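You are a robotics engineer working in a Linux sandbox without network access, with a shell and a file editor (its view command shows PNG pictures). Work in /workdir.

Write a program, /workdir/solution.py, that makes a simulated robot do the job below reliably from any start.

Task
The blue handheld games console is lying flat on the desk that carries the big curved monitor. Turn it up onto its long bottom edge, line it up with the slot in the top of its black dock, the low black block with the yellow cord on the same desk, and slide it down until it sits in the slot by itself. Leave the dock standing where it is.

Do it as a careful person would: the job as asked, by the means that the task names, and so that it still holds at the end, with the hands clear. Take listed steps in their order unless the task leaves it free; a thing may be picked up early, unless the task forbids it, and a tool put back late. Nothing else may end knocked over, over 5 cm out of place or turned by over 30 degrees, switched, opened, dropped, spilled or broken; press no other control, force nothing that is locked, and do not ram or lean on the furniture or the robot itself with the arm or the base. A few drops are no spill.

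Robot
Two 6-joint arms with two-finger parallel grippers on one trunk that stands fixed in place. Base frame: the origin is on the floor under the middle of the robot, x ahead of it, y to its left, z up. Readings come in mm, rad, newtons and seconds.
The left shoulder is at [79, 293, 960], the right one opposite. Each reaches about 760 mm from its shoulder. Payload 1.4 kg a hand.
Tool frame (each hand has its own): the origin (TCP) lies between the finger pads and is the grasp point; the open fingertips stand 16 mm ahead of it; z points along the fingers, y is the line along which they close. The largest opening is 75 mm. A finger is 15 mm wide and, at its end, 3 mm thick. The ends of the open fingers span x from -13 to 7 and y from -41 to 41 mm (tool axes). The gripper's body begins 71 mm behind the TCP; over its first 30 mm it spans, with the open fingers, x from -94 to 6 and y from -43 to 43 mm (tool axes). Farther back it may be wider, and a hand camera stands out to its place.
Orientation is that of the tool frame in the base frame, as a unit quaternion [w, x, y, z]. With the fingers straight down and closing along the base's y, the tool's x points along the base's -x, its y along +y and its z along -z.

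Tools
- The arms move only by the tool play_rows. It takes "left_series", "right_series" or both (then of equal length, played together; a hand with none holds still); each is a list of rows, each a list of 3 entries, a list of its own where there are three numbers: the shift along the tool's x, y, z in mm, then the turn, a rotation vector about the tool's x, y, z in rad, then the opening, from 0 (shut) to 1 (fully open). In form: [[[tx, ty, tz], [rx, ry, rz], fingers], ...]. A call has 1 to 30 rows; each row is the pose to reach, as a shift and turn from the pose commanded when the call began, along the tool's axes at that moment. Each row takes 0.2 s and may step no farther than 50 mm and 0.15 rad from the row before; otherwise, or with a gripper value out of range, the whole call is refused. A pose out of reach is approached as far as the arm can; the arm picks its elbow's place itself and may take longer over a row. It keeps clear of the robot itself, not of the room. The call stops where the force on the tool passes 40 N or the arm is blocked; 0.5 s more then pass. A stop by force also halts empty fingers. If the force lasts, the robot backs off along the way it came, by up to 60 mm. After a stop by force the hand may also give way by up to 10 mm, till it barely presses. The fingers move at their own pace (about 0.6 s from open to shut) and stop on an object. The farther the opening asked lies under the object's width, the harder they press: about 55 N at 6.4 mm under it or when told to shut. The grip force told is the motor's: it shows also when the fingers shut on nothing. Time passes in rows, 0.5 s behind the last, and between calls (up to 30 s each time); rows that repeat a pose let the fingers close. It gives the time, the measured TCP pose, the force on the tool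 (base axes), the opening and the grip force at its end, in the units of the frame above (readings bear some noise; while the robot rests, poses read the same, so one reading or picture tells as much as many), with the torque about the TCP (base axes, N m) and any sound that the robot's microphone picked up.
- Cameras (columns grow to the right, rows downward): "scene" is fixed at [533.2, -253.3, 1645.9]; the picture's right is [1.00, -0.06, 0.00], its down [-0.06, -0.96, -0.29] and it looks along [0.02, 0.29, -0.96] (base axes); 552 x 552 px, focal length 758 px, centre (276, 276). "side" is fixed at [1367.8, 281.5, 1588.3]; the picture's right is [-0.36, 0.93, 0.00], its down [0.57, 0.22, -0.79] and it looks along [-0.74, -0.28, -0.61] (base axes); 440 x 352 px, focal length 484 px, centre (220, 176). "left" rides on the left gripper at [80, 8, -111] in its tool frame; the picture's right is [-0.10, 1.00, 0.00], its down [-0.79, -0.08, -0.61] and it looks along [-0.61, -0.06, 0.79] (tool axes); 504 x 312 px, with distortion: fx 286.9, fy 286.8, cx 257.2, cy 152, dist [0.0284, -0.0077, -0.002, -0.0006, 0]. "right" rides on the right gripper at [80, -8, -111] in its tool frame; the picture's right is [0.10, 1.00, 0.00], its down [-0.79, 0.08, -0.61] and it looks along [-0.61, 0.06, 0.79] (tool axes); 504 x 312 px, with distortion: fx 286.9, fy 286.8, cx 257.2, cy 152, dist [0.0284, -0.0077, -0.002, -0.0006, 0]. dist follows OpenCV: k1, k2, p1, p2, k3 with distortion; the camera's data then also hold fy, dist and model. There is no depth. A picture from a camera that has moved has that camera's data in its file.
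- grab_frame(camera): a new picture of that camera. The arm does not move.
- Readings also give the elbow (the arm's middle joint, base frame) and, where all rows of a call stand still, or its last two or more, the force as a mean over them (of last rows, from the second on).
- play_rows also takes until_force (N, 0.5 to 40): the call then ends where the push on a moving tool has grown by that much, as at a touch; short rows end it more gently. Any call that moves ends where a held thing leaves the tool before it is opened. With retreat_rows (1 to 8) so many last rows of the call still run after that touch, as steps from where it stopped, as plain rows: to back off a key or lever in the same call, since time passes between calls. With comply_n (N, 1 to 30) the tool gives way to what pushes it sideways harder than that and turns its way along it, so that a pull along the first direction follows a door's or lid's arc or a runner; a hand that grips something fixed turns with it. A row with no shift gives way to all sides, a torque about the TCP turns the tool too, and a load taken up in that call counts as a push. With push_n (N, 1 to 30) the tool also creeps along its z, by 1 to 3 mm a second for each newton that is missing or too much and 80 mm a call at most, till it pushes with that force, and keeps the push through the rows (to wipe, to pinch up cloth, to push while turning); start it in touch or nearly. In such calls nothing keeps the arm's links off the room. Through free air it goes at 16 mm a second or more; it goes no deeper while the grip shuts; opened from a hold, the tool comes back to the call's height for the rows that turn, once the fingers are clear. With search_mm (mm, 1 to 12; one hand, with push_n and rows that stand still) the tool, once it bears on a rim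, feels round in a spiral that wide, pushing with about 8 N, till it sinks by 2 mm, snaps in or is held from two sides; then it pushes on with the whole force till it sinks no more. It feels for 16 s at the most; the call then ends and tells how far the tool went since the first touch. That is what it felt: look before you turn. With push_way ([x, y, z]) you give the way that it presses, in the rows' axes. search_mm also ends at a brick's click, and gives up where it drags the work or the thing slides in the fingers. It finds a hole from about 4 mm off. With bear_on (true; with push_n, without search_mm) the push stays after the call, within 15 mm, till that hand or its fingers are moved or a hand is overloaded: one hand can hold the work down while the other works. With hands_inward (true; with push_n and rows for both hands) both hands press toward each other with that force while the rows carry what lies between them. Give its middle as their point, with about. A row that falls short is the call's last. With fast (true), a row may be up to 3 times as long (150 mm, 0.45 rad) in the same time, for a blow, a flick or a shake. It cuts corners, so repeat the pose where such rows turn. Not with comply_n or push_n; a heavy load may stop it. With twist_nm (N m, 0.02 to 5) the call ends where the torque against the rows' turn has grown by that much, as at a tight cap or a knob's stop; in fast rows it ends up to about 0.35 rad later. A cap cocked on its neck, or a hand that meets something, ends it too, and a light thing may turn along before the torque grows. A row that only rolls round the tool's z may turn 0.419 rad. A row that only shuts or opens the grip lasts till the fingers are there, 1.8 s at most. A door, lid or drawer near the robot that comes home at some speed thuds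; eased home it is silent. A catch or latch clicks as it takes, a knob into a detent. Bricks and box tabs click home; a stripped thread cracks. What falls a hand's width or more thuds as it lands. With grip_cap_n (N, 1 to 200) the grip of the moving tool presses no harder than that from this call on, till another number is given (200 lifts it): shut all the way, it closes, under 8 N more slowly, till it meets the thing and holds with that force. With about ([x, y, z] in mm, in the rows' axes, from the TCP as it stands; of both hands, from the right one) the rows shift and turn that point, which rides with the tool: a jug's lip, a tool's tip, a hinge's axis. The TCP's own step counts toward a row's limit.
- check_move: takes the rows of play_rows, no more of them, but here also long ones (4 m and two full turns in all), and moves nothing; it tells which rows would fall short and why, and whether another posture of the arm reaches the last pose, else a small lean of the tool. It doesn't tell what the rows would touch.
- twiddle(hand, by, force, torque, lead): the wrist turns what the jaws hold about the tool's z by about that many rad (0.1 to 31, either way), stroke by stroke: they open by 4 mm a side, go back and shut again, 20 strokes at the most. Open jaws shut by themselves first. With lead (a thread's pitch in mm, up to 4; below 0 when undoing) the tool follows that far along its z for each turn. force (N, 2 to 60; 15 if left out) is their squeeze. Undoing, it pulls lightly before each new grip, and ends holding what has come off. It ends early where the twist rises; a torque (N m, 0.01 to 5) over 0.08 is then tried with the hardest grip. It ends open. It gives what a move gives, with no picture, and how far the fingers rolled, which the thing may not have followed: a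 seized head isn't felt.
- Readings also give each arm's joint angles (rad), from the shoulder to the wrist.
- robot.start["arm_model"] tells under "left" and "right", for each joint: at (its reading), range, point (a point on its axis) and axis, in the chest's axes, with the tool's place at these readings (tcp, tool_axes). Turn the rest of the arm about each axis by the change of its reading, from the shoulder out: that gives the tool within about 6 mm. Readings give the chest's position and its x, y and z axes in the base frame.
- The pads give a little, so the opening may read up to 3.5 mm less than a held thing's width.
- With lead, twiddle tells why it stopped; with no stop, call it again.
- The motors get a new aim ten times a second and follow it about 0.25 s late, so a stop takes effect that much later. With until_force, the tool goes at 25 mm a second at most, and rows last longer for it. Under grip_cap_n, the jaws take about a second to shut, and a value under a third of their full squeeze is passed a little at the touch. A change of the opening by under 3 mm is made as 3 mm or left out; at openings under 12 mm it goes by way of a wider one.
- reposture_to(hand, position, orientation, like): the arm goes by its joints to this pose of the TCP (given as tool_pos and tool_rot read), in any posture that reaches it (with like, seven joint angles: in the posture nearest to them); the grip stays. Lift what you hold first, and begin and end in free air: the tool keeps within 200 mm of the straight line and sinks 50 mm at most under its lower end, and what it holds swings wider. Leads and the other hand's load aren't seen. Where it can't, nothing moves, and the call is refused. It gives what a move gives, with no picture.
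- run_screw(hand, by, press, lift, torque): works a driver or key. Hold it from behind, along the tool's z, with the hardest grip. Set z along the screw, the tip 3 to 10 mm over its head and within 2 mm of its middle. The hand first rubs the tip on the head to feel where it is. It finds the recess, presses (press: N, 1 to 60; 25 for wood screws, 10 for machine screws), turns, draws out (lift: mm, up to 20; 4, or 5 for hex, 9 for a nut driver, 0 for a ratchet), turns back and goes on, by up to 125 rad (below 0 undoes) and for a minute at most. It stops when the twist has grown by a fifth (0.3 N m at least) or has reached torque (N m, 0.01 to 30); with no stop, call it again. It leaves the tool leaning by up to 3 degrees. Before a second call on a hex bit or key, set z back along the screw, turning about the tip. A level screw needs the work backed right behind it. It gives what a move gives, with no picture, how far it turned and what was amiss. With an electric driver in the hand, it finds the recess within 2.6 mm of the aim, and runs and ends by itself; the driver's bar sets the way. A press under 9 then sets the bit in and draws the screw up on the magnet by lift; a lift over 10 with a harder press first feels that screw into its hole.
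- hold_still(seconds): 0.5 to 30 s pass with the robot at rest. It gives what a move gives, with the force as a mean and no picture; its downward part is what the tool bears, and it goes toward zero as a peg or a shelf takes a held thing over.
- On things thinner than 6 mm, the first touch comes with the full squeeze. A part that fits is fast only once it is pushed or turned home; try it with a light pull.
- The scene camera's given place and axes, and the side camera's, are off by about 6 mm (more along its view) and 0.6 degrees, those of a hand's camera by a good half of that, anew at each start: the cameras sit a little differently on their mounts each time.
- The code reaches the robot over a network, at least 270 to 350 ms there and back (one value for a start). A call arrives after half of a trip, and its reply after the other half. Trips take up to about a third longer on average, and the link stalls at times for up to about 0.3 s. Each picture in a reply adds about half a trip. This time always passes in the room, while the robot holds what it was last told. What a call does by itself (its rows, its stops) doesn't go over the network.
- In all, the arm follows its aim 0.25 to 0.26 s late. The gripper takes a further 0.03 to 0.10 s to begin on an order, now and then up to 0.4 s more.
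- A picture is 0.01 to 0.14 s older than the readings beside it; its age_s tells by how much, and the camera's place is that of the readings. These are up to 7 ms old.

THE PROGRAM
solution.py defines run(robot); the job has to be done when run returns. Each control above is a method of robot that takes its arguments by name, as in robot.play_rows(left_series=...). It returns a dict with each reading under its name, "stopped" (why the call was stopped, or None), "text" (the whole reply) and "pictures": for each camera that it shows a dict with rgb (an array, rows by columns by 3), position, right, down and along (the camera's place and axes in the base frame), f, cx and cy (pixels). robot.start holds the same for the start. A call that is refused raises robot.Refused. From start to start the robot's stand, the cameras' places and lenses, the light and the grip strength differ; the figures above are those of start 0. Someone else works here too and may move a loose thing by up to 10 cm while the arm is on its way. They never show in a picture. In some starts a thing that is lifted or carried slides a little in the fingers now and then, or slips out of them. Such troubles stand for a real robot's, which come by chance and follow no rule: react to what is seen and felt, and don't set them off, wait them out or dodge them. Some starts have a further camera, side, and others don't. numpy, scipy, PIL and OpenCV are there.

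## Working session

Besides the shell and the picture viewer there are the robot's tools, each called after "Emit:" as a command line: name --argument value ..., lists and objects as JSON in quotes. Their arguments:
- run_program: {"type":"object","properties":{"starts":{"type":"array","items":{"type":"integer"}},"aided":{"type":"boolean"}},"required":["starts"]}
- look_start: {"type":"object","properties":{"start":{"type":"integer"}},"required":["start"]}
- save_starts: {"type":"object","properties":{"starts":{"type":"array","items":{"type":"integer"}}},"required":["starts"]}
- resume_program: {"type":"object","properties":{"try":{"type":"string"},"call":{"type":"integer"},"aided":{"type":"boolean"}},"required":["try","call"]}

Start 0 reads:
clock: 0.0
left_tool_pos: [360.2, 163.7, 948.1]
left_tool_rot: [0.004, 0.0, 1.0, 0.002]
left_contact_force: [0.0, 0.2, -0.5]
left_ft_torque: [0.04, -0.01, 0.01]
left_finger_gap: 75.1
left_finger_force: 0.1
left_joint angles: [0.38, 0.375, 0.0, 1.503, 1.257, 1.578, 0.379]
left_elbow: [168.0, 256.9, 1206.0]
right_tool_pos: [284.5, -174.5, 1007.6]
right_tool_rot: [0.002, 0.001, 1.0, 0.004]
right_contact_force: [-0.8, 0.0, 0.0]
right_ft_torque: [0.01, 0.0, -0.02]
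right_finger_gap: 75.1
right_finger_force: 0.0
right_joint angles: [0.433, 0.089, 0.0, 1.621, 1.422, 1.564, 0.435]
right_elbow: [99.8, -282.0, 1223.0]
chest position: [-0.1, -0.0, 960.0]
chest axes: [[1.0, -0.0002, 0.0], [0.0002, 1.0, 0.0], [0.0, 0.0, 1.0]]
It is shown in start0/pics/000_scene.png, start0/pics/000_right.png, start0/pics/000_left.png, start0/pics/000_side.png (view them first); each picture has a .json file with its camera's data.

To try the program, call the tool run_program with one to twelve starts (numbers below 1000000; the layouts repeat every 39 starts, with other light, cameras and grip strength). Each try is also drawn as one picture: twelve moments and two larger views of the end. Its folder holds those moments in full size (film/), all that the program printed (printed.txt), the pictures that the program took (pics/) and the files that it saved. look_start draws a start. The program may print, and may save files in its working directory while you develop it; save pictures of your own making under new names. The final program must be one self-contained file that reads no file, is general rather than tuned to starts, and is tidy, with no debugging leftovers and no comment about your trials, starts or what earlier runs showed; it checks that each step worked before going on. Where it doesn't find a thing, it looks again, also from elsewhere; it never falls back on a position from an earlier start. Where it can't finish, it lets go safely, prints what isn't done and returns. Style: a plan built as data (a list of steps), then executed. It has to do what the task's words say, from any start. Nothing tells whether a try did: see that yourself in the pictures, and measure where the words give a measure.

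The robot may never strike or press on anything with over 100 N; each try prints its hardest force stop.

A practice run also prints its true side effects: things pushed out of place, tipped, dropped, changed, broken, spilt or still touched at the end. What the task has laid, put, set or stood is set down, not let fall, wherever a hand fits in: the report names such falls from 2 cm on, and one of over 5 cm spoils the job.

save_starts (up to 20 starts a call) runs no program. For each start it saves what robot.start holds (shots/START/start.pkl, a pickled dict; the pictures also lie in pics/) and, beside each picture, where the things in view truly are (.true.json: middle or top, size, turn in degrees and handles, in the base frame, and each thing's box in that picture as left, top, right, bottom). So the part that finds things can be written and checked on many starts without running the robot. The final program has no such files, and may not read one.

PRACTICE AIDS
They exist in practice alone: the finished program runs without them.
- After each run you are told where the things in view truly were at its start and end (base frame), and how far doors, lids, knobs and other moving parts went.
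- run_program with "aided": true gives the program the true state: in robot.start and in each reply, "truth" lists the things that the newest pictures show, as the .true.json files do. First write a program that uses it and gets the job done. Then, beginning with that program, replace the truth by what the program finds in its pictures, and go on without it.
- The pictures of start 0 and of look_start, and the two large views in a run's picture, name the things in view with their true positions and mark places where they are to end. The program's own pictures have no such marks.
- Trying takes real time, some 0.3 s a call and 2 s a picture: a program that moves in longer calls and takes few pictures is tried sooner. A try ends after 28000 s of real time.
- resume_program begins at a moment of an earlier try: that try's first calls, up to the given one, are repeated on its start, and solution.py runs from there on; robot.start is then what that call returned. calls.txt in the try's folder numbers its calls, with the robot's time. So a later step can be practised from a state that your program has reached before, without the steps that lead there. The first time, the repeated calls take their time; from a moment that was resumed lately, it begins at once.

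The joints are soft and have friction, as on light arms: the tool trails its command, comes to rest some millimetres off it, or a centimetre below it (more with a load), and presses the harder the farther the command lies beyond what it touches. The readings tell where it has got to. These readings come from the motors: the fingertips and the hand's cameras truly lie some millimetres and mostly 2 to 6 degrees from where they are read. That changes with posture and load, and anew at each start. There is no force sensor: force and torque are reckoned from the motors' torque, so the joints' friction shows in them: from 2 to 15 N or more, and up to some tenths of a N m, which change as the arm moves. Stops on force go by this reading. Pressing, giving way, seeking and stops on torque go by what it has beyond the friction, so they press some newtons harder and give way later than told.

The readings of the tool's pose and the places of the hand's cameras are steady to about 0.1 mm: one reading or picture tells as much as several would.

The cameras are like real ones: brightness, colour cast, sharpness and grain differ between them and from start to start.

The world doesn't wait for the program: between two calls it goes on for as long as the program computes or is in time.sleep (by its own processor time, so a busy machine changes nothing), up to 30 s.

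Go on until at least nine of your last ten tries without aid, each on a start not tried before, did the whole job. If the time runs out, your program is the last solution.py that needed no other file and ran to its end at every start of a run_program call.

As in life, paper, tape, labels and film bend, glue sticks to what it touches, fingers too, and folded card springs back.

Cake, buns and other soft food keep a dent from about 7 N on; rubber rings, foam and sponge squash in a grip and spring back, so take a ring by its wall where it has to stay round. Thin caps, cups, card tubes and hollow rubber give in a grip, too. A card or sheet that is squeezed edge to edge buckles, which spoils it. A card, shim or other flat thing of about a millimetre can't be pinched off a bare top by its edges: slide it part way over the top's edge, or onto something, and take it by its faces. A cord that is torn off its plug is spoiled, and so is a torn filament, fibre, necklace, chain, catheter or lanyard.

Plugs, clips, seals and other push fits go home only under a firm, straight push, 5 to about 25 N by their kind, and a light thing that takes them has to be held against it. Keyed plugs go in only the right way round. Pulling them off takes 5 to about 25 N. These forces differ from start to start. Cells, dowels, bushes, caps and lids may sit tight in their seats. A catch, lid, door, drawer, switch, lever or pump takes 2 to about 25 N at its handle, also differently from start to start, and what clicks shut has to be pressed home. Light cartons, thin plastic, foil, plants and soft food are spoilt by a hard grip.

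```bash
cd /workdir; ls -laR . | head -50; cat start0/pics/*.json
```

```text
.:
total 16
drwxr-xr-x  4 agent agent 4096 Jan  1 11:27 .
drwxr-xr-x 22 root  root  4096 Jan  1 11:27 ..
drwxr-xr-x  2 agent agent 4096 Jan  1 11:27 pics
drwxr-xr-x  3 agent agent 4096 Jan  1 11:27 start0

./pics:
total 8
drwxr-xr-x 2 agent agent 4096 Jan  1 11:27 .
drwxr-xr-x 4 agent agent 4096 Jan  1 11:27 ..

./start0:
total 12
drwxr-xr-x 3 agent agent 4096 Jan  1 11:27 .
drwxr-xr-x 4 agent agent 4096 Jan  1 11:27 ..
drwxr-xr-x 2 agent agent 4096 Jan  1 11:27 pics

./start0/pics:
total 1128
drwxr-xr-x 2 agent agent   4096 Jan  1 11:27 .
drwxr-xr-x 3 agent agent   4096 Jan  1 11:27 ..
-rw-r--r-- 1 agent agent    275 Jan  1  1970 000_left.json
-rw-r--r-- 1 agent agent 257851 Jan  1  1970 000_left.png
-rw-r--r-- 1 agent agent    276 Jan  1  1970 000_right.json
-rw-r--r-- 1 agent agent 242819 Jan  1  1970 000_right.png
-rw-r--r-- 1 agent agent    197 Jan  1  1970 000_scene.json
-rw-r--r-- 1 agent agent 376795 Jan  1  1970 000_scene.png
-rw-r--r-- 1 agent agent    196 Jan  1  1970 000_side.json
-rw-r--r-- 1 agent agent 249383 Jan  1  1970 000_side.png
{"position": [279.4, 171.6, 1058.9], "right": [0.0982, 0.9952, 0.0028], "down": [0.7814, -0.0787, 0.619], "along": [0.6163, -0.0586, -0.7854], "f": 286.9, "cx": 257.2, "cy": 152.0, "fy": 286.8, "dist": [0.0284, -0.0077, -0.002, -0.0006, 0], "model": "radial", "age_s": 0.086}{"position": [203.2, -183.7, 1117.6], "right": [-0.0957, 0.9954, 0.0075], "down": [0.7845, 0.0708, 0.6162], "along": [0.6128, 0.0648, -0.7876], "f": 286.9, "cx": 257.2, "cy": 152.0, "fy": 286.8, "dist": [0.0284, -0.0077, -0.002, -0.0006, 0], "model": "radial", "age_s": 0.097}{"position": [533.2, -253.3, 1645.9], "right": [0.9983, -0.0586, 0.0], "down": [-0.0561, -0.9551, -0.2911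], "along": [0.0171, 0.2906, -0.9567], "f": 758.3, "cx": 276.0, "cy": 276.0, "age_s": 0.088}{"position": [1367.8, 281.5, 1588.3], "right": [-0.3589, 0.9334, 0.0], "down": [0.568, 0.2184, -0.7935], "along": [-0.7406, -0.2848, -0.6086], "f": 483.6, "cx": 220.0, "cy": 176.0, "age_s": 0.086}
```

View /workdir/start0/pics/000_scene.png

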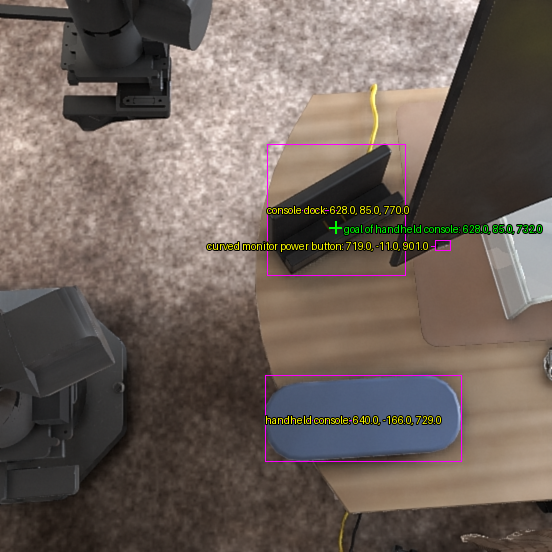

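View /workdir/start0/pics/000_right.png

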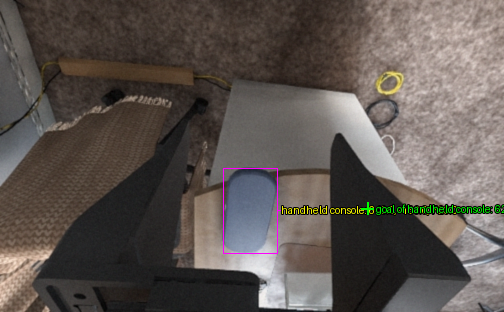

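View /workdir/start0/pics/000_left.png

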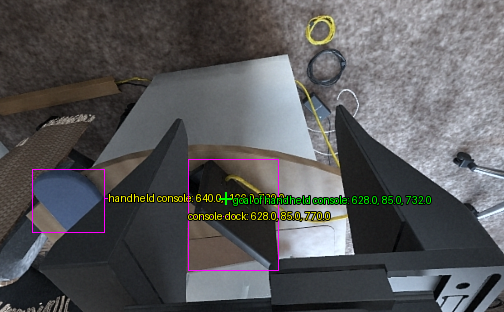

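View /workdir/start0/pics/000_side.png

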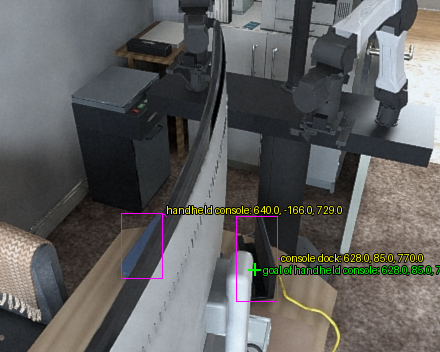

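Emit:
save_starts --starts '[0,1,2,3,4,5,6,7,8,9,10,11,12,13,14,15,16,17,18,19]'

```text
shots/0: start.pkl, pics/000_scene.true.json, pics/000_right.true.json, pics/000_left.true.json, pics/000_side.true.json
shots/1: start.pkl, pics/000_scene.true.json, pics/000_right.true.json, pics/000_left.true.json, pics/000_side.true.json
shots/2: start.pkl, pics/000_scene.true.json, pics/000_right.true.json, pics/000_left.true.json, pics/000_side.true.json
shots/3: start.pkl, pics/000_scene.true.json, pics/000_right.true.json, pics/000_left.true.json, pics/000_side.true.json
shots/4: start.pkl, pics/000_scene.true.json, pics/000_right.true.json, pics/000_left.true.json, pics/000_side.true.json
shots/5: start.pkl, pics/000_scene.true.json, pics/000_right.true.json, pics/000_left.true.json, pics/000_side.true.json
shots/6: start.pkl, pics/000_scene.true.json, pics/000_right.true.json, pics/000_left.true.json, pics/000_side.true.json
shots/7: start.pkl, pics/000_scene.true.json, pics/000_right.true.json, pics/000_left.true.json, pics/000_side.true.json
shots/8: start.pkl, pics/000_scene.true.json, pics/000_right.true.json, pics/000_left.true.json, pics/000_side.true.json
shots/9: start.pkl, pics/000_scene.true.json, pics/000_right.true.json, pics/000_left.true.json, pics/000_side.true.json
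shots/10: start.pkl, pics/000_scene.true.json, pics/000_right.true.json, pics/000_left.true.json, pics/000_side.true.json
shots/11: start.pkl, pics/000_scene.true.json, pics/000_right.true.json, pics/000_left.true.json, pics/000_side.true.json
shots/12: start.pkl, pics/000_scene.true.json, pics/000_right.true.json, pics/000_left.true.json, pics/000_side.true.json
shots/13: start.pkl, pics/000_scene.true.json, pics/000_right.true.json, pics/000_left.true.json, pics/000_side.true.json
shots/14: start.pkl, pics/000_scene.true.json, pics/000_right.true.json, pics/000_left.true.json, pics/000_side.true.json
shots/15: start.pkl, pics/000_scene.true.json, pics/000_right.true.json, pics/000_left.true.json, pics/000_side.true.json
shots/16: start.pkl, pics/000_scene.true.json, pics/000_right.true.json, pics/000_left.true.json, pics/000_side.true.json
shots/17: start.pkl, pics/000_scene.true.json, pics/000_right.true.json, pics/000_left.true.json, pics/000_side.true.json
shots/18: start.pkl, pics/000_scene.true.json, pics/000_right.true.json, pics/000_left.true.json, pics/000_side.true.json
shots/19: start.pkl, pics/000_scene.true.json, pics/000_right.true.json, pics/000_left.true.json, pics/000_side.true.json
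```

Emit:
save_starts --starts '[20,21,22,23,24,25,26,27,28,29,30,31,32,33,34,35,36,37,38]'

```text
shots/20: start.pkl, pics/000_scene.true.json, pics/000_right.true.json, pics/000_left.true.json, pics/000_side.true.json
shots/21: start.pkl, pics/000_scene.true.json, pics/000_right.true.json, pics/000_left.true.json, pics/000_side.true.json
shots/22: start.pkl, pics/000_scene.true.json, pics/000_right.true.json, pics/000_left.true.json, pics/000_side.true.json
shots/23: start.pkl, pics/000_scene.true.json, pics/000_right.true.json, pics/000_left.true.json, pics/000_side.true.json
shots/24: start.pkl, pics/000_scene.true.json, pics/000_right.true.json, pics/000_left.true.json, pics/000_side.true.json
shots/25: start.pkl, pics/000_scene.true.json, pics/000_right.true.json, pics/000_left.true.json, pics/000_side.true.json
shots/26: start.pkl, pics/000_scene.true.json, pics/000_right.true.json, pics/000_left.true.json, pics/000_side.true.json
shots/27: start.pkl, pics/000_scene.true.json, pics/000_right.true.json, pics/000_left.true.json, pics/000_side.true.json
shots/28: start.pkl, pics/000_scene.true.json, pics/000_right.true.json, pics/000_left.true.json, pics/000_side.true.json
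shots/29: start.pkl, pics/000_scene.true.json, pics/000_right.true.json, pics/000_left.true.json, pics/000_side.true.json
shots/30: start.pkl, pics/000_scene.true.json, pics/000_right.true.json, pics/000_left.true.json, pics/000_side.true.json
shots/31: start.pkl, pics/000_scene.true.json, pics/000_right.true.json, pics/000_left.true.json, pics/000_side.true.json
shots/32: start.pkl, pics/000_scene.true.json, pics/000_right.true.json, pics/000_left.true.json, pics/000_side.true.json
shots/33: start.pkl, pics/000_scene.true.json, pics/000_right.true.json, pics/000_left.true.json, pics/000_side.true.json
shots/34: start.pkl, pics/000_scene.true.json, pics/000_right.true.json, pics/000_left.true.json, pics/000_side.true.json
shots/35: start.pkl, pics/000_scene.true.json, pics/000_right.true.json, pics/000_left.true.json, pics/000_side.true.json
shots/36: start.pkl, pics/000_scene.true.json, pics/000_right.true.json, pics/000_left.true.json, pics/000_side.true.json
shots/37: start.pkl, pics/000_scene.true.json, pics/000_right.true.json, pics/000_left.true.json, pics/000_side.true.json
shots/38: start.pkl, pics/000_scene.true.json, pics/000_right.true.json, pics/000_left.true.json, pics/000_side.true.json
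```

```bash
cd /workdir; ls shots/0 shots/0/pics; cat shots/0/pics/000_scene.true.json; echo; python3 -c "
import pickle
d=pickle.load(open('shots/0/start.pkl','rb'))
for k,v in d.items():
    if k=='pictures':
        for c,p in v.items(): print(c,{a:(b if a!='rgb' else b.shape) for a,b in p.items()})
    else: print(k,':',v)
"; nproc; python3 -c "import cv2,scipy,numpy;print(cv2.__version__,scipy.__version__,numpy.__version__)"
```

```text
shots/0:
pics
start.pkl

shots/0/pics:
000_left.json
000_left.png
000_left.true.json
000_right.json
000_right.png
000_right.true.json
000_scene.json
000_scene.png
000_scene.true.json
000_side.json
000_side.png
000_side.true.json
{"time_s": 0.0, "things": [{"name": "handheld console", "centre": [640.0, -166.0, 729.0], "size": [235.0, 18.0, 92.0], "yaw": 0.0, "tilt": 90, "foot_top_z": [720.0, 738.0], "box": [265, 375, 461, 461]}, {"name": "console dock slot", "top": [628.0, 85.0, 732.0], "size": [180.0, 28.0], "yaw": 28.0}, {"name": "console dock", "centre": [628.0, 85.0, 770.0], "size": [170.0, 60.0, 100.0], "yaw": 28.0, "tilt": 0, "foot_top_z": [720.0, 820.0], "box": [267, 144, 405, 275]}, {"name": "curved monitor power button", "centre": [719.0, -11.0, 901.0], "handles": [[720.0, -13.0, 901.0]], "moves": "slides", "axis": [-0.2, 0.98, 0.0], "now": -0.0, "shut_open": [0.0, 2.0], "box": [435, 240, 450, 250]}]}
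stopped : None
text : clock: 0.0
left_tool_pos: [360.2, 163.7, 948.1]
left_tool_rot: [0.004, 0.0, 1.0, 0.002]
left_contact_force: [0.0, 0.2, -0.5]
left_ft_torque: [0.04, -0.01, 0.01]
left_finger_gap: 75.1
left_finger_force: 0.1
left_joint angles: [0.38, 0.375, 0.0, 1.503, 1.257, 1.578, 0.379]
left_elbow: [168.0, 256.9, 1206.0]
right_tool_pos: [284.5, -174.5, 1007.6]
right_tool_rot: [0.002, 0.001, 1.0, 0.004]
right_contact_force: [-0.8, 0.0, 0.0]
right_ft_torque: [0.01, 0.0, -0.02]
right_finger_gap: 75.1
right_finger_force: 0.0
right_joint angles: [0.433, 0.089, 0.0, 1.621, 1.422, 1.564, 0.435]
right_elbow: [99.8, -282.0, 1223.0]
chest position: [-0.1, -0.0, 960.0]
chest axes: [[1.0, -0.0002, 0.0], [0.0002, 1.0, 0.0], [0.0, 0.0, 1.0]]
clock : 0.0
left_tool_pos : [360.2, 163.7, 948.1]
left_tool_rot : [0.004, 0.0, 1.0, 0.002]
left_contact_force : [0.0, 0.2, -0.5]
left_ft_torque : [0.04, -0.01, 0.01]
left_finger_gap : 75.1
left_finger_force : 0.1
left_joint angles : [0.38, 0.375, 0.0, 1.503, 1.257, 1.578, 0.379]
left_elbow : [168.0, 256.9, 1206.0]
right_tool_pos : [284.5, -174.5, 1007.6]
right_tool_rot : [0.002, 0.001, 1.0, 0.004]
right_contact_force : [-0.8, 0.0, 0.0]
right_ft_torque : [0.01, 0.0, -0.02]
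right_finger_gap : 75.1
right_finger_force : 0.0
right_joint angles : [0.433, 0.089, 0.0, 1.621, 1.422, 1.564, 0.435]
right_elbow : [99.8, -282.0, 1223.0]
chest position : [-0.1, -0.0, 960.0]
chest axes : [[1.0, -0.0002, 0.0], [0.0002, 1.0, 0.0], [0.0, 0.0, 1.0]]
scene {'position': array([ 533.2, -253.3, 1645.9]), 'right': array([ 0.9983, -0.0586,  0.    ]), 'down': array([-0.0561, -0.9551, -0.2911]), 'along': array([ 0.0171,  0.2906, -0.9567]), 'f': 758.3, 'cx': 276.0, 'cy': 276.0, 'age_s': 0.088, 'rgb': (552, 552, 3)}
right {'position': array([ 203.2, -183.7, 1117.6]), 'right': array([-0.0957,  0.9954,  0.0075]), 'down': array([0.7845, 0.0708, 0.6162]), 'along': array([ 0.6128,  0.0648, -0.7876]), 'f': 286.9, 'cx': 257.2, 'cy': 152.0, 'fy': 286.8, 'dist': array([ 0.0284, -0.0077, -0.002 , -0.0006,  0.    ]), 'model': 'radial', 'age_s': 0.097, 'rgb': (312, 504, 3)}
left {'position': array([ 279.4,  171.6, 1058.9]), 'right': array([0.0982, 0.9952, 0.0028]), 'down': array([ 0.7814, -0.0787,  0.619 ]), 'along': array([ 0.6163, -0.0586, -0.7854]), 'f': 286.9, 'cx': 257.2, 'cy': 152.0, 'fy': 286.8, 'dist': array([ 0.0284, -0.0077, -0.002 , -0.0006,  0.    ]), 'model': 'radial', 'age_s': 0.086, 'rgb': (312, 504, 3)}
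side {'position': array([1367.8,  281.5, 1588.3]), 'right': array([-0.3589,  0.9334,  0.    ]), 'down': array([ 0.568 ,  0.2184, -0.7935]), 'along': array([-0.7406, -0.2848, -0.6086]), 'f': 483.6, 'cx': 220.0, 'cy': 176.0, 'age_s': 0.086, 'rgb': (352, 440, 3)}
arm_model : {'left': {'at': [0.37978, 0.37507, 0.0, 1.50238, 1.25734, 1.57743, 0.37909], 'range': [[-2.58309, 3.01942], [-1.53589, 2.05949], [0.0, 0.0], [0.03491, 3.05433], [-1.53589, 1.53589], [0.03491, 3.10669], [-2.05949, 2.05949]], 'point': [[60.0, 300.0, -40.9], [78.6, 292.6, 0.0], [78.6, 292.6, 0.0], [168.4, 256.7, 245.6], [402.2, 163.4, 228.9], [439.3, 148.6, 155.1], [402.9, 163.4, 119.6]], 'axis': [[0.0, 0.0, -1.0], [0.3706, 0.9288, 0.0], [0.0, 0.0, 0.0], [0.3706, 0.9288, 0.0], [0.3706, 0.9288, 0.0], [0.9288, -0.3706, 0.0067], [-0.0086, -0.0036, 1.0]], 'slides': [False, False, False, False, False, False, False], 'tcp': [360.1, 163.9, -11.8], 'tool_axes': [[-1.0, 0.0006, -0.0086], [0.0006, 1.0, 0.0036], [0.0086, 0.0036, -1.0]]}, 'right': {'at': [0.43267, 0.08988, 0.0, 1.62159, 1.42262, 1.56364, 0.43459], 'range': [[-2.58309, 3.01942], [-1.53589, 2.05949], [0.0, 0.0], [0.03491, 3.05433], [-1.53589, 1.53589], [0.03491, 3.10669], [-2.05949, 2.05949]], 'point': [[60.0, -300.0, -40.9], [78.1, -291.6, 0.0], [78.1, -291.6, 0.0], [99.7, -281.7, 262.9], [327.5, -176.4, 288.0], [363.9, -159.7, 214.3], [328.2, -175.9, 178.7]], 'axis': [[0.0, 0.0, 1.0], [-0.4193, 0.9079, 0.0], [0.0, 0.0, 0.0], [-0.4193, 0.9079, 0.0], [-0.4193, 0.9079, 0.0], [-0.9078, -0.4193, -0.0074], [0.0038, 0.0096, -0.9999]], 'slides': [False, False, False, False, False, False, False], 'tcp': [284.7, -174.5, 47.5], 'tool_axes': [[-1.0, 0.0019, -0.0038], [0.0019, 1.0, 0.0096], [0.0038, 0.0096, -0.9999]]}}
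2
4.12.0 1.16.1 2.3.5
```

```bash
cd /workdir; python3 -c "
import pickle,json,numpy as np
for s in range(39):
    t=json.load(open(f'shots/{s}/pics/000_scene.true.json'))
    d=pickle.load(open(f'shots/{s}/start.pkl','rb'))
    T={x['name']:x for x in t['things']}
    c=T.get('handheld console');k=T.get('console dock');sl=T.get('console dock slot');b=T.get('curved monitor power button')
    print(s,'C',c and (c['centre'],c['size'],c['yaw'],c['tilt']),'D',k and (k['centre'],k['size'],k['yaw']),sl and (sl['top'][2],sl['size']),'B',b and (b['centre'],b['axis'][:2]), [n for n in T if n not in('handheld console','console dock','console dock slot','curved monitor power button')])
print()
for s in range(39):
    d=pickle.load(open(f'shots/{s}/start.pkl','rb'))
    p=d['pictures']['scene']
    print(s,p['position'],p['along'],p['right'],p['f'],p['rgb'].shape,d['chest position'],d['left_tool_pos'],d['right_tool_pos'],list(d['pictures']),d['pictures']['left']['f'],d['pictures']['left']['rgb'].shape)
"
```

```text
0 C ([640.0, -166.0, 729.0], [235.0, 18.0, 92.0], 0.0, 90) D ([628.0, 85.0, 770.0], [170.0, 60.0, 100.0], 28.0) (732.0, [180.0, 28.0]) B ([719.0, -11.0, 901.0], [-0.2, 0.98]) []
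1 C ([640.0, -66.0, 729.0], [235.0, 18.0, 92.0], 0.0, 90) D ([628.0, 185.0, 770.0], [170.0, 60.0, 100.0], 28.0) (732.0, [180.0, 28.0]) B None []
2 C ([590.0, -116.0, 729.0], [235.0, 18.0, 92.0], 0.0, 90) D ([578.0, 135.0, 770.0], [170.0, 60.0, 100.0], 28.0) (732.0, [180.0, 28.0]) B ([669.0, 39.0, 901.0], [-0.2, 0.98]) []
3 C ([640.0, -116.0, 729.0], [235.0, 18.0, 92.0], 0.0, 90) D ([628.0, 135.0, 770.0], [170.0, 60.0, 100.0], 28.0) (732.0, [180.0, 28.0]) B ([719.0, 39.0, 901.0], [-0.2, 0.98]) []
4 C ([640.0, -166.0, 729.0], [235.0, 18.0, 92.0], 0.0, 90) D ([628.0, 85.0, 770.0], [170.0, 60.0, 100.0], 28.0) (732.0, [180.0, 28.0]) B None []
5 C ([640.0, -66.0, 729.0], [235.0, 18.0, 92.0], 0.0, 90) D ([628.0, 185.0, 770.0], [170.0, 60.0, 100.0], 28.0) (732.0, [180.0, 28.0]) B None []
6 C ([590.0, -116.0, 729.0], [235.0, 18.0, 92.0], 0.0, 90) D ([578.0, 135.0, 770.0], [170.0, 60.0, 100.0], 28.0) (732.0, [180.0, 28.0]) B ([669.0, 39.0, 901.0], [-0.2, 0.98]) []
7 C ([640.0, -116.0, 729.0], [235.0, 18.0, 92.0], 0.0, 90) D ([628.0, 135.0, 770.0], [170.0, 60.0, 100.0], 28.0) (732.0, [180.0, 28.0]) B ([719.0, 39.0, 901.0], [-0.2, 0.98]) []
8 C ([640.0, -166.0, 729.0], [235.0, 18.0, 92.0], 0.0, 90) D ([628.0, 85.0, 770.0], [170.0, 60.0, 100.0], 28.0) (732.0, [180.0, 28.0]) B None []
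9 C ([640.0, -66.0, 729.0], [235.0, 18.0, 92.0], 0.0, 90) D ([628.0, 185.0, 770.0], [170.0, 60.0, 100.0], 28.0) (732.0, [180.0, 28.0]) B ([719.0, 89.0, 901.0], [-0.2, 0.98]) []
10 C ([590.0, -116.0, 729.0], [235.0, 18.0, 92.0], 0.0, 90) D ([578.0, 135.0, 770.0], [170.0, 60.0, 100.0], 28.0) (732.0, [180.0, 28.0]) B ([669.0, 39.0, 901.0], [-0.2, 0.98]) []
11 C ([640.0, -116.0, 729.0], [235.0, 18.0, 92.0], 0.0, 90) D ([628.0, 135.0, 770.0], [170.0, 60.0, 100.0], 28.0) (732.0, [180.0, 28.0]) B None []
12 C ([640.0, -166.0, 729.0], [235.0, 18.0, 92.0], 0.0, 90) D ([628.0, 85.0, 770.0], [170.0, 60.0, 100.0], 28.0) (732.0, [180.0, 28.0]) B ([719.0, -11.0, 901.0], [-0.2, 0.98]) []
13 C ([640.0, -66.0, 729.0], [235.0, 18.0, 92.0], 0.0, 90) D ([628.0, 185.0, 770.0], [170.0, 60.0, 100.0], 28.0) (732.0, [180.0, 28.0]) B ([719.0, 89.0, 901.0], [-0.2, 0.98]) []
14 C ([590.0, -116.0, 729.0], [235.0, 18.0, 92.0], 0.0, 90) D ([578.0, 135.0, 770.0], [170.0, 60.0, 100.0], 28.0) (732.0, [180.0, 28.0]) B ([669.0, 39.0, 901.0], [-0.2, 0.98]) []
15 C ([640.0, -116.0, 729.0], [235.0, 18.0, 92.0], 0.0, 90) D ([628.0, 135.0, 770.0], [170.0, 60.0, 100.0], 28.0) (732.0, [180.0, 28.0]) B ([719.0, 39.0, 901.0], [-0.2, 0.98]) []
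16 C ([640.0, -166.0, 729.0], [235.0, 18.0, 92.0], 0.0, 90) D ([628.0, 85.0, 770.0], [170.0, 60.0, 100.0], 28.0) (732.0, [180.0, 28.0]) B None []
17 C ([640.0, -66.0, 729.0], [235.0, 18.0, 92.0], 0.0, 90) D ([628.0, 185.0, 770.0], [170.0, 60.0, 100.0], 28.0) (732.0, [180.0, 28.0]) B None []
18 C ([590.0, -116.0, 729.0], [235.0, 18.0, 92.0], 0.0, 90) D ([578.0, 135.0, 770.0], [170.0, 60.0, 100.0], 28.0) (732.0, [180.0, 28.0]) B ([669.0, 39.0, 901.0], [-0.2, 0.98]) []
19 C ([640.0, -116.0, 729.0], [235.0, 18.0, 92.0], 0.0, 90) D ([628.0, 135.0, 770.0], [170.0, 60.0, 100.0], 28.0) (732.0, [180.0, 28.0]) B None []
20 C ([640.0, -166.0, 729.0], [235.0, 18.0, 92.0], 0.0, 90) D ([628.0, 85.0, 770.0], [170.0, 60.0, 100.0], 28.0) (732.0, [180.0, 28.0]) B ([719.0, -11.0, 901.0], [-0.2, 0.98]) []
21 C ([640.0, -66.0, 729.0], [235.0, 18.0, 92.0], 0.0, 90) D ([628.0, 185.0, 770.0], [170.0, 60.0, 100.0], 28.0) (732.0, [180.0, 28.0]) B None []
22 C ([590.0, -116.0, 729.0], [235.0, 18.0, 92.0], 0.0, 90) D ([578.0, 135.0, 770.0], [170.0, 60.0, 100.0], 28.0) (732.0, [180.0, 28.0]) B ([669.0, 39.0, 901.0], [-0.2, 0.98]) []
23 C ([640.0, -116.0, 729.0], [235.0, 18.0, 92.0], 0.0, 90) D ([628.0, 135.0, 770.0], [170.0, 60.0, 100.0], 28.0) (732.0, [180.0, 28.0]) B ([719.0, 39.0, 901.0], [-0.2, 0.98]) []
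24 C ([640.0, -166.0, 729.0], [235.0, 18.0, 92.0], 0.0, 90) D ([628.0, 85.0, 770.0], [170.0, 60.0, 100.0], 28.0) (732.0, [180.0, 28.0]) B ([719.0, -11.0, 901.0], [-0.2, 0.98]) []
25 C ([640.0, -66.0, 729.0], [235.0, 18.0, 92.0], 0.0, 90) D ([628.0, 185.0, 770.0], [170.0, 60.0, 100.0], 28.0) (732.0, [180.0, 28.0]) B None []
26 C ([590.0, -116.0, 729.0], [235.0, 18.0, 92.0], 0.0, 90) D ([578.0, 135.0, 770.0], [170.0, 60.0, 100.0], 28.0) (732.0, [180.0, 28.0]) B ([669.0, 39.0, 901.0], [-0.2, 0.98]) []
27 C ([640.0, -116.0, 729.0], [235.0, 18.0, 92.0], 0.0, 90) D ([628.0, 135.0, 770.0], [170.0, 60.0, 100.0], 28.0) (732.0, [180.0, 28.0]) B ([719.0, 39.0, 901.0], [-0.2, 0.98]) []
28 C ([590.0, -116.0, 729.0], [235.0, 18.0, 92.0], 0.0, 90) D ([578.0, 135.0, 770.0], [170.0, 60.0, 100.0], 28.0) (732.0, [180.0, 28.0]) B ([669.0, 39.0, 901.0], [-0.2, 0.98]) []
29 C ([640.0, -116.0, 729.0], [235.0, 18.0, 92.0], 0.0, 90) D ([628.0, 135.0, 770.0], [170.0, 60.0, 100.0], 28.0) (732.0, [180.0, 28.0]) B ([719.0, 39.0, 901.0], [-0.2, 0.98]) []
30 C ([590.0, -116.0, 729.0], [235.0, 18.0, 92.0], 0.0, 90) D ([578.0, 135.0, 770.0], [170.0, 60.0, 100.0], 28.0) (732.0, [180.0, 28.0]) B None []
31 C ([640.0, -116.0, 729.0], [235.0, 18.0, 92.0], 0.0, 90) D ([628.0, 135.0, 770.0], [170.0, 60.0, 100.0], 28.0) (732.0, [180.0, 28.0]) B ([719.0, 39.0, 901.0], [-0.2, 0.98]) []
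32 C ([590.0, -116.0, 729.0], [235.0, 18.0, 92.0], 0.0, 90) D ([578.0, 135.0, 770.0], [170.0, 60.0, 100.0], 28.0) (732.0, [180.0, 28.0]) B None []
33 C ([640.0, -116.0, 729.0], [235.0, 18.0, 92.0], 0.0, 90) D ([628.0, 135.0, 770.0], [170.0, 60.0, 100.0], 28.0) (732.0, [180.0, 28.0]) B None []
34 C ([590.0, -116.0, 729.0], [235.0, 18.0, 92.0], 0.0, 90) D ([578.0, 135.0, 770.0], [170.0, 60.0, 100.0], 28.0) (732.0, [180.0, 28.0]) B ([669.0, 39.0, 901.0], [-0.2, 0.98]) []
35 C ([640.0, -116.0, 729.0], [235.0, 18.0, 92.0], 0.0, 90) D ([628.0, 135.0, 770.0], [170.0, 60.0, 100.0], 28.0) (732.0, [180.0, 28.0]) B ([719.0, 39.0, 901.0], [-0.2, 0.98]) []
36 C ([640.0, -116.0, 729.0], [235.0, 18.0, 92.0], 0.0, 90) D ([628.0, 135.0, 770.0], [170.0, 60.0, 100.0], 28.0) (732.0, [180.0, 28.0]) B ([719.0, 39.0, 901.0], [-0.2, 0.98]) []
37 C ([640.0, -116.0, 729.0], [235.0, 18.0, 92.0], 0.0, 90) D ([628.0, 135.0, 770.0], [170.0, 60.0, 100.0], 28.0) (732.0, [180.0, 28.0]) B None []
38 C ([640.0, -116.0, 729.0], [235.0, 18.0, 92.0], 0.0, 90) D ([628.0, 135.0, 770.0], [170.0, 60.0, 100.0], 28.0) (732.0, [180.0, 28.0]) B None []

0 [ 533.2 -253.3 1645.9] [ 0.0171  0.2906 -0.9567] [ 0.9983 -0.0586  0.    ] 758.3 (552, 552, 3) [-0.1, -0.0, 960.0] [360.2, 163.7, 948.1] [284.5, -174.5, 1007.6] ['scene', 'right', 'left', 'side'] 286.9 (312, 504, 3)
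1 [ 301.7 -103.  2078.4] [ 0.1963 -0.0362 -0.9799] [-0.1815 -0.9834  0.    ] 680.5 (552, 552, 3) [0.0, 0.1, 960.0] [304.4, 137.8, 961.1] [347.3, -498.5, 923.7] ['scene', 'right', 'left', 'side'] 286.9 (312, 504, 3)
2 [ 301.8  -93.8 1718.9] [ 0.1472 -0.0629 -0.9871] [-0.3927 -0.9197  0.    ] 471.3 (552, 552, 3) [0.0, 0.1, 960.0] [293.9, 158.0, 988.2] [263.8, -458.0, 1000.2] ['scene', 'right', 'left', 'side'] 286.9 (312, 504, 3)
3 [ 182.4 -167.1 1911.1] [ 0.3146  0.1655 -0.9347] [ 0.4657 -0.8849  0.    ] 758.3 (552, 552, 3) [0.0, -0.1, 960.0] [356.1, 168.3, 923.1] [383.1, -192.1, 922.4] ['scene', 'right', 'left', 'side'] 286.9 (312, 504, 3)
4 [ 530.3 -309.7 1724.9] [-0.0465  0.2938 -0.9547] [0.9877 0.1565 0.    ] 758.3 (552, 552, 3) [0.3, 0.0, 960.0] [261.4, 73.6, 976.3] [310.7, -539.2, 957.0] ['scene', 'right', 'left', 'side'] 286.9 (312, 504, 3)
5 [ 495.7   39.9 1758.6] [-0.0143 -0.18   -0.9836] [-0.9969  0.079   0.    ] 524.4 (552, 552, 3) [0.0, -0.1, 959.9] [328.5, 220.6, 966.1] [276.6, -442.1, 1003.3] ['scene', 'right', 'left', 'side'] 286.9 (312, 504, 3)
6 [ 423.6   14.7 1727.5] [ 0.0202 -0.1835 -0.9828] [-0.994  -0.1095  0.    ] 585.1 (552, 552, 3) [0.0, 0.0, 960.0] [306.0, 135.6, 980.3] [264.1, -458.0, 995.5] ['scene', 'right', 'left', 'side'] 286.9 (312, 504, 3)
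7 [ 227.8 -270.  1697.1] [ 0.3584  0.3386 -0.87  ] [ 0.6868 -0.7269  0.    ] 758.3 (552, 552, 3) [0.1, 0.0, 960.0] [316.2, 109.9, 953.9] [265.6, -460.0, 971.7] ['scene', 'right', 'left', 'side'] 286.9 (312, 504, 3)
8 [ 517.7 -313.9 1730.1] [-0.0332  0.3007 -0.9531] [0.994  0.1097 0.    ] 758.3 (552, 552, 3) [0.1, -0.0, 960.1] [257.0, 94.2, 1005.0] [315.4, -543.0, 921.7] ['scene', 'right', 'left', 'side'] 286.9 (312, 504, 3)
9 [ 228.8 -209.3 1692.5] [ 0.3286  0.1077 -0.9383] [ 0.3115 -0.9503  0.    ] 530.0 (552, 552, 3) [0.1, 0.1, 959.8] [362.3, 154.9, 923.0] [347.2, -498.4, 924.2] ['scene', 'right', 'left', 'side'] 286.9 (312, 504, 3)
10 [ 253.3 -163.3 1710.2] [ 0.2747  0.2251 -0.9348] [ 0.6338 -0.7735  0.    ] 758.3 (552, 552, 3) [-0.1, -0.0, 960.1] [302.8, 141.7, 1009.1] [264.3, -458.5, 1001.5] ['scene', 'right', 'left', 'side'] 286.9 (312, 504, 3)
11 [ 273.3 -112.4 1711.8] [ 0.2985 -0.0908 -0.9501] [-0.291  -0.9567  0.    ] 459.1 (552, 552, 3) [0.1, 0.3, 959.9] [311.8, 117.5, 960.1] [329.6, -520.0, 953.2] ['scene', 'right', 'left', 'side'] 286.9 (312, 504, 3)
12 [ 408.2 -197.1 1644.5] [ 0.1784  0.2298 -0.9568] [ 0.7898 -0.6133  0.    ] 721.9 (552, 552, 3) [0.0, -0.1, 960.1] [359.3, 158.8, 922.4] [300.2, -142.9, 1019.8] ['scene', 'right', 'left', 'side'] 286.9 (312, 504, 3)
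13 [ 371.3  -26.2 1614.5] [ 0.2269  0.1141 -0.9672] [ 0.449  -0.8935  0.    ] 758.3 (552, 552, 3) [-0.1, -0.1, 960.0] [351.2, 182.4, 950.3] [366.3, -146.7, 923.2] ['scene', 'right', 'left', 'side'] 286.9 (312, 504, 3)
14 [ 518.6 -283.8 1731.8] [-0.0395  0.3211 -0.9462] [0.9925 0.122  0.    ] 758.3 (552, 552, 3) [0.0, -0.1, 960.0] [302.1, 144.5, 1008.6] [265.1, -457.7, 1008.8] ['scene', 'right', 'left', 'side'] 286.9 (312, 504, 3)
15 [ 530.7  210.9 1633. ] [-0.0016 -0.2673 -0.9636] [-1.      0.0061  0.    ] 758.3 (552, 552, 3) [-0.1, 0.1, 959.9] [309.1, 130.0, 960.9] [353.1, -175.1, 958.4] ['scene', 'right', 'left', 'side'] 286.9 (312, 504, 3)
16 [ 236.7 -180.6 1689. ] [ 0.2987 -0.0383 -0.9536] [-0.1273 -0.9919  0.    ] 500.3 (552, 552, 3) [-0.1, -0.2, 960.0] [319.1, 101.6, 961.2] [315.0, -543.4, 919.5] ['scene', 'right', 'left', 'side'] 286.9 (312, 504, 3)
17 [ 446.   -90.1 1766.7] [ 0.1135  0.1617 -0.9803] [ 0.8185 -0.5745  0.    ] 758.3 (552, 552, 3) [-0.1, -0.0, 959.9] [286.4, 169.7, 1010.4] [277.3, -442.2, 1002.2] ['scene', 'right', 'left', 'side'] 286.9 (312, 504, 3)
18 [ 329.1 -168.7 1719.6] [ 0.1787  0.0229 -0.9836] [ 0.1272 -0.9919  0.    ] 499.7 (552, 552, 3) [0.1, 0.1, 959.9] [377.2, 194.0, 922.9] [332.7, -523.0, 918.4] ['scene', 'right', 'left', 'side'] 286.9 (312, 504, 3)
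19 [ 499.2  -64.2 1756.9] [-0.0717 -0.0802 -0.9942] [-0.7455  0.6665  0.    ] 481.8 (552, 552, 3) [0.1, 0.0, 960.0] [363.5, 157.5, 923.3] [265.4, -461.2, 994.7] ['scene', 'right', 'left', 'side'] 286.9 (312, 504, 3)
20 [ 387.7 -376.5 1727.2] [ 0.1506  0.4101 -0.8995] [ 0.9387 -0.3447  0.    ] 758.3 (552, 552, 3) [0.1, 0.0, 959.8] [306.9, 134.7, 979.0] [312.2, -542.1, 948.4] ['scene', 'right', 'left', 'side'] 286.9 (312, 504, 3)
21 [ 505.4  202.  1674. ] [ 0.0321 -0.184  -0.9824] [-0.9851 -0.172   0.    ] 758.3 (552, 552, 3) [-0.0, -0.1, 960.1] [304.0, 141.0, 967.2] [253.1, -101.6, 1014.2] ['scene', 'right', 'left', 'side'] 286.9 (312, 504, 3)
22 [ 232.6 -107.9 2058.3] [ 0.1846 -0.0446 -0.9818] [-0.2351 -0.972   0.    ] 703.4 (552, 552, 3) [-0.0, -0.0, 959.9] [379.5, 211.8, 951.2] [331.9, -521.5, 918.5] ['scene', 'right', 'left', 'side'] 286.9 (312, 504, 3)
23 [ 199.6 -243.  1684.4] [ 0.403   0.3006 -0.8644] [ 0.598  -0.8015  0.    ] 758.3 (552, 552, 3) [-0.0, -0.0, 960.0] [371.9, 126.4, 922.0] [265.5, -458.3, 969.6] ['scene', 'right', 'left', 'side'] 286.9 (312, 504, 3)
24 [ 573.5  183.5 1646.2] [-0.0588 -0.2793 -0.9584] [-0.9786  0.2059  0.    ] 758.3 (552, 552, 3) [0.0, 0.0, 960.1] [263.4, 69.4, 1004.2] [387.5, -204.2, 922.6] ['scene', 'right', 'left', 'side'] 286.9 (312, 504, 3)
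25 [ 229.3  -10.5 1712.7] [ 0.2545 -0.1214 -0.9594] [-0.4305 -0.9026  0.    ] 449.1 (552, 552, 3) [-0.0, 0.0, 960.0] [343.1, 193.8, 956.7] [276.3, -442.5, 995.9] ['scene', 'right', 'left', 'side'] 286.9 (312, 504, 3)
26 [ 403.3 -304.6 1720. ] [ 0.1167  0.3799 -0.9176] [ 0.956  -0.2935  0.    ] 758.3 (552, 552, 3) [-0.2, 0.0, 959.9] [310.0, 120.8, 958.7] [334.7, -523.6, 921.2] ['scene', 'right', 'left', 'side'] 286.9 (312, 504, 3)
27 [ 509.3  -84.7 1638.7] [ 0.056   0.1751 -0.983 ] [ 0.9526 -0.3043  0.    ] 755.4 (552, 552, 3) [-0.2, -0.1, 960.0] [368.2, 144.0, 923.4] [359.3, -163.3, 953.9] ['scene', 'right', 'left', 'side'] 286.9 (312, 504, 3)
28 [ 427.6 -340.1 1717.4] [ 0.0893  0.4127 -0.9065] [ 0.9774 -0.2115  0.    ] 758.3 (552, 552, 3) [-0.0, 0.1, 959.8] [315.2, 112.6, 969.1] [264.4, -458.0, 1005.9] ['scene', 'right', 'left', 'side'] 286.9 (312, 504, 3)
29 [ 512.9  -52.3 1749.8] [-0.0539 -0.1077 -0.9927] [-0.8943  0.4474  0.    ] 483.2 (552, 552, 3) [-0.1, 0.1, 960.1] [366.2, 144.4, 922.8] [265.2, -460.7, 981.3] ['scene', 'right', 'left', 'side'] 286.9 (312, 504, 3)
30 [ 194.  -115.9 1677.4] [ 0.3208 -0.068  -0.9447] [-0.2074 -0.9783  0.    ] 471.0 (552, 552, 3) [-0.0, 0.0, 960.0] [369.9, 138.2, 923.3] [329.4, -519.2, 923.7] ['scene', 'right', 'left', 'side'] 286.9 (312, 504, 3)
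31 [ 560.3 -394.6 1940. ] [-0.0064  0.3563 -0.9343] [0.9998 0.0181 0.    ] 758.3 (552, 552, 3) [-0.2, -0.1, 960.1] [371.9, 125.8, 922.5] [302.7, -140.5, 973.8] ['scene', 'right', 'left', 'side'] 286.9 (312, 504, 3)
32 [ 530.1   95.9 1644.4] [-0.0441 -0.0752 -0.9962] [-0.8626  0.5058  0.    ] 716.7 (552, 552, 3) [-0.0, 0.0, 960.2] [344.5, 192.8, 922.6] [307.2, -129.4, 968.8] ['scene', 'right', 'left', 'side'] 286.9 (312, 504, 3)
33 [ 539.9  159.9 1636.9] [ 0.0075 -0.2125 -0.9771] [-0.9994 -0.0354  0.    ] 758.3 (552, 552, 3) [0.2, 0.1, 959.9] [316.4, 104.4, 960.9] [370.5, -193.2, 922.6] ['scene', 'right', 'left', 'side'] 286.9 (312, 504, 3)
34 [ 272.1 -109.4 1582.1] [ 0.3051  0.1844 -0.9343] [ 0.5172 -0.8559  0.    ] 749.5 (552, 552, 3) [-0.0, -0.0, 960.1] [363.8, 154.0, 922.9] [402.2, -198.8, 922.6] ['scene', 'right', 'left', 'side'] 286.9 (312, 504, 3)
35 [ 192.6 -175.9 1692.5] [ 0.3417  0.0187 -0.9396] [ 0.0547 -0.9985  0.    ] 537.2 (552, 552, 3) [-0.1, 0.1, 960.0] [308.4, 127.1, 968.5] [264.8, -460.2, 966.9] ['scene', 'right', 'left', 'side'] 286.9 (312, 504, 3)
36 [ 478.6  192.6 1645.8] [-0.0027 -0.2464 -0.9692] [-0.9999  0.0111  0.    ] 758.3 (552, 552, 3) [-0.1, -0.0, 959.7] [310.8, 118.6, 944.6] [299.0, -146.7, 1011.9] ['scene', 'right', 'left', 'side'] 286.9 (312, 504, 3)
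37 [ 222.2  135.4 1966.2] [ 0.3009 -0.1531 -0.9413] [-0.4534 -0.8913  0.    ] 758.3 (552, 552, 3) [-0.1, -0.1, 960.0] [304.0, 139.0, 987.5] [359.7, -159.9, 922.8] ['scene', 'right', 'left', 'side'] 286.9 (312, 504, 3)
38 [ 626.4  257.1 1622.7] [-0.1517 -0.3146 -0.937 ] [-0.9007  0.4344  0.    ] 758.3 (552, 552, 3) [-0.1, 0.1, 960.0] [297.3, 155.1, 1016.5] [310.4, -119.7, 984.6] ['scene', 'right', 'left', 'side'] 286.9 (312, 504, 3)
```

```bash
cd /workdir; mkdir -p dev; cat > dev/mont.py <<'E'
import pickle,numpy as np,cv2,sys
def mont(ims,cols,w=None):
    h=max(i.shape[0] for i in ims);W=max(i.shape[1] for i in ims)
    rows=(len(ims)+cols-1)//cols
    o=np.zeros((rows*h,cols*W,3),np.uint8)
    for k,i in enumerate(ims):
        o[k//cols*h:k//cols*h+i.shape[0],k%cols*W:k%cols*W+i.shape[1]]=i
    return o
if __name__=='__main__':
  for g in range(4):
    ims=[]
    for s in range(g*12,min(39,g*12+12)):
        d=pickle.load(open(f'shots/{s}/start.pkl','rb'))
        im=d['pictures']['scene']['rgb'][:,:,::-1].copy()
        im=cv2.resize(im,(500,int(500*im.shape[0]/im.shape[1])),interpolation=cv2.INTER_AREA)
        cv2.putText(im,str(s),(5,25),0,1,(0,255,0),2)
        ims.append(im)
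    cv2.imwrite(f'dev/m{g}.jpg',mont(ims,4))
E
python3 dev/mont.py
```

```text
(no output)
```

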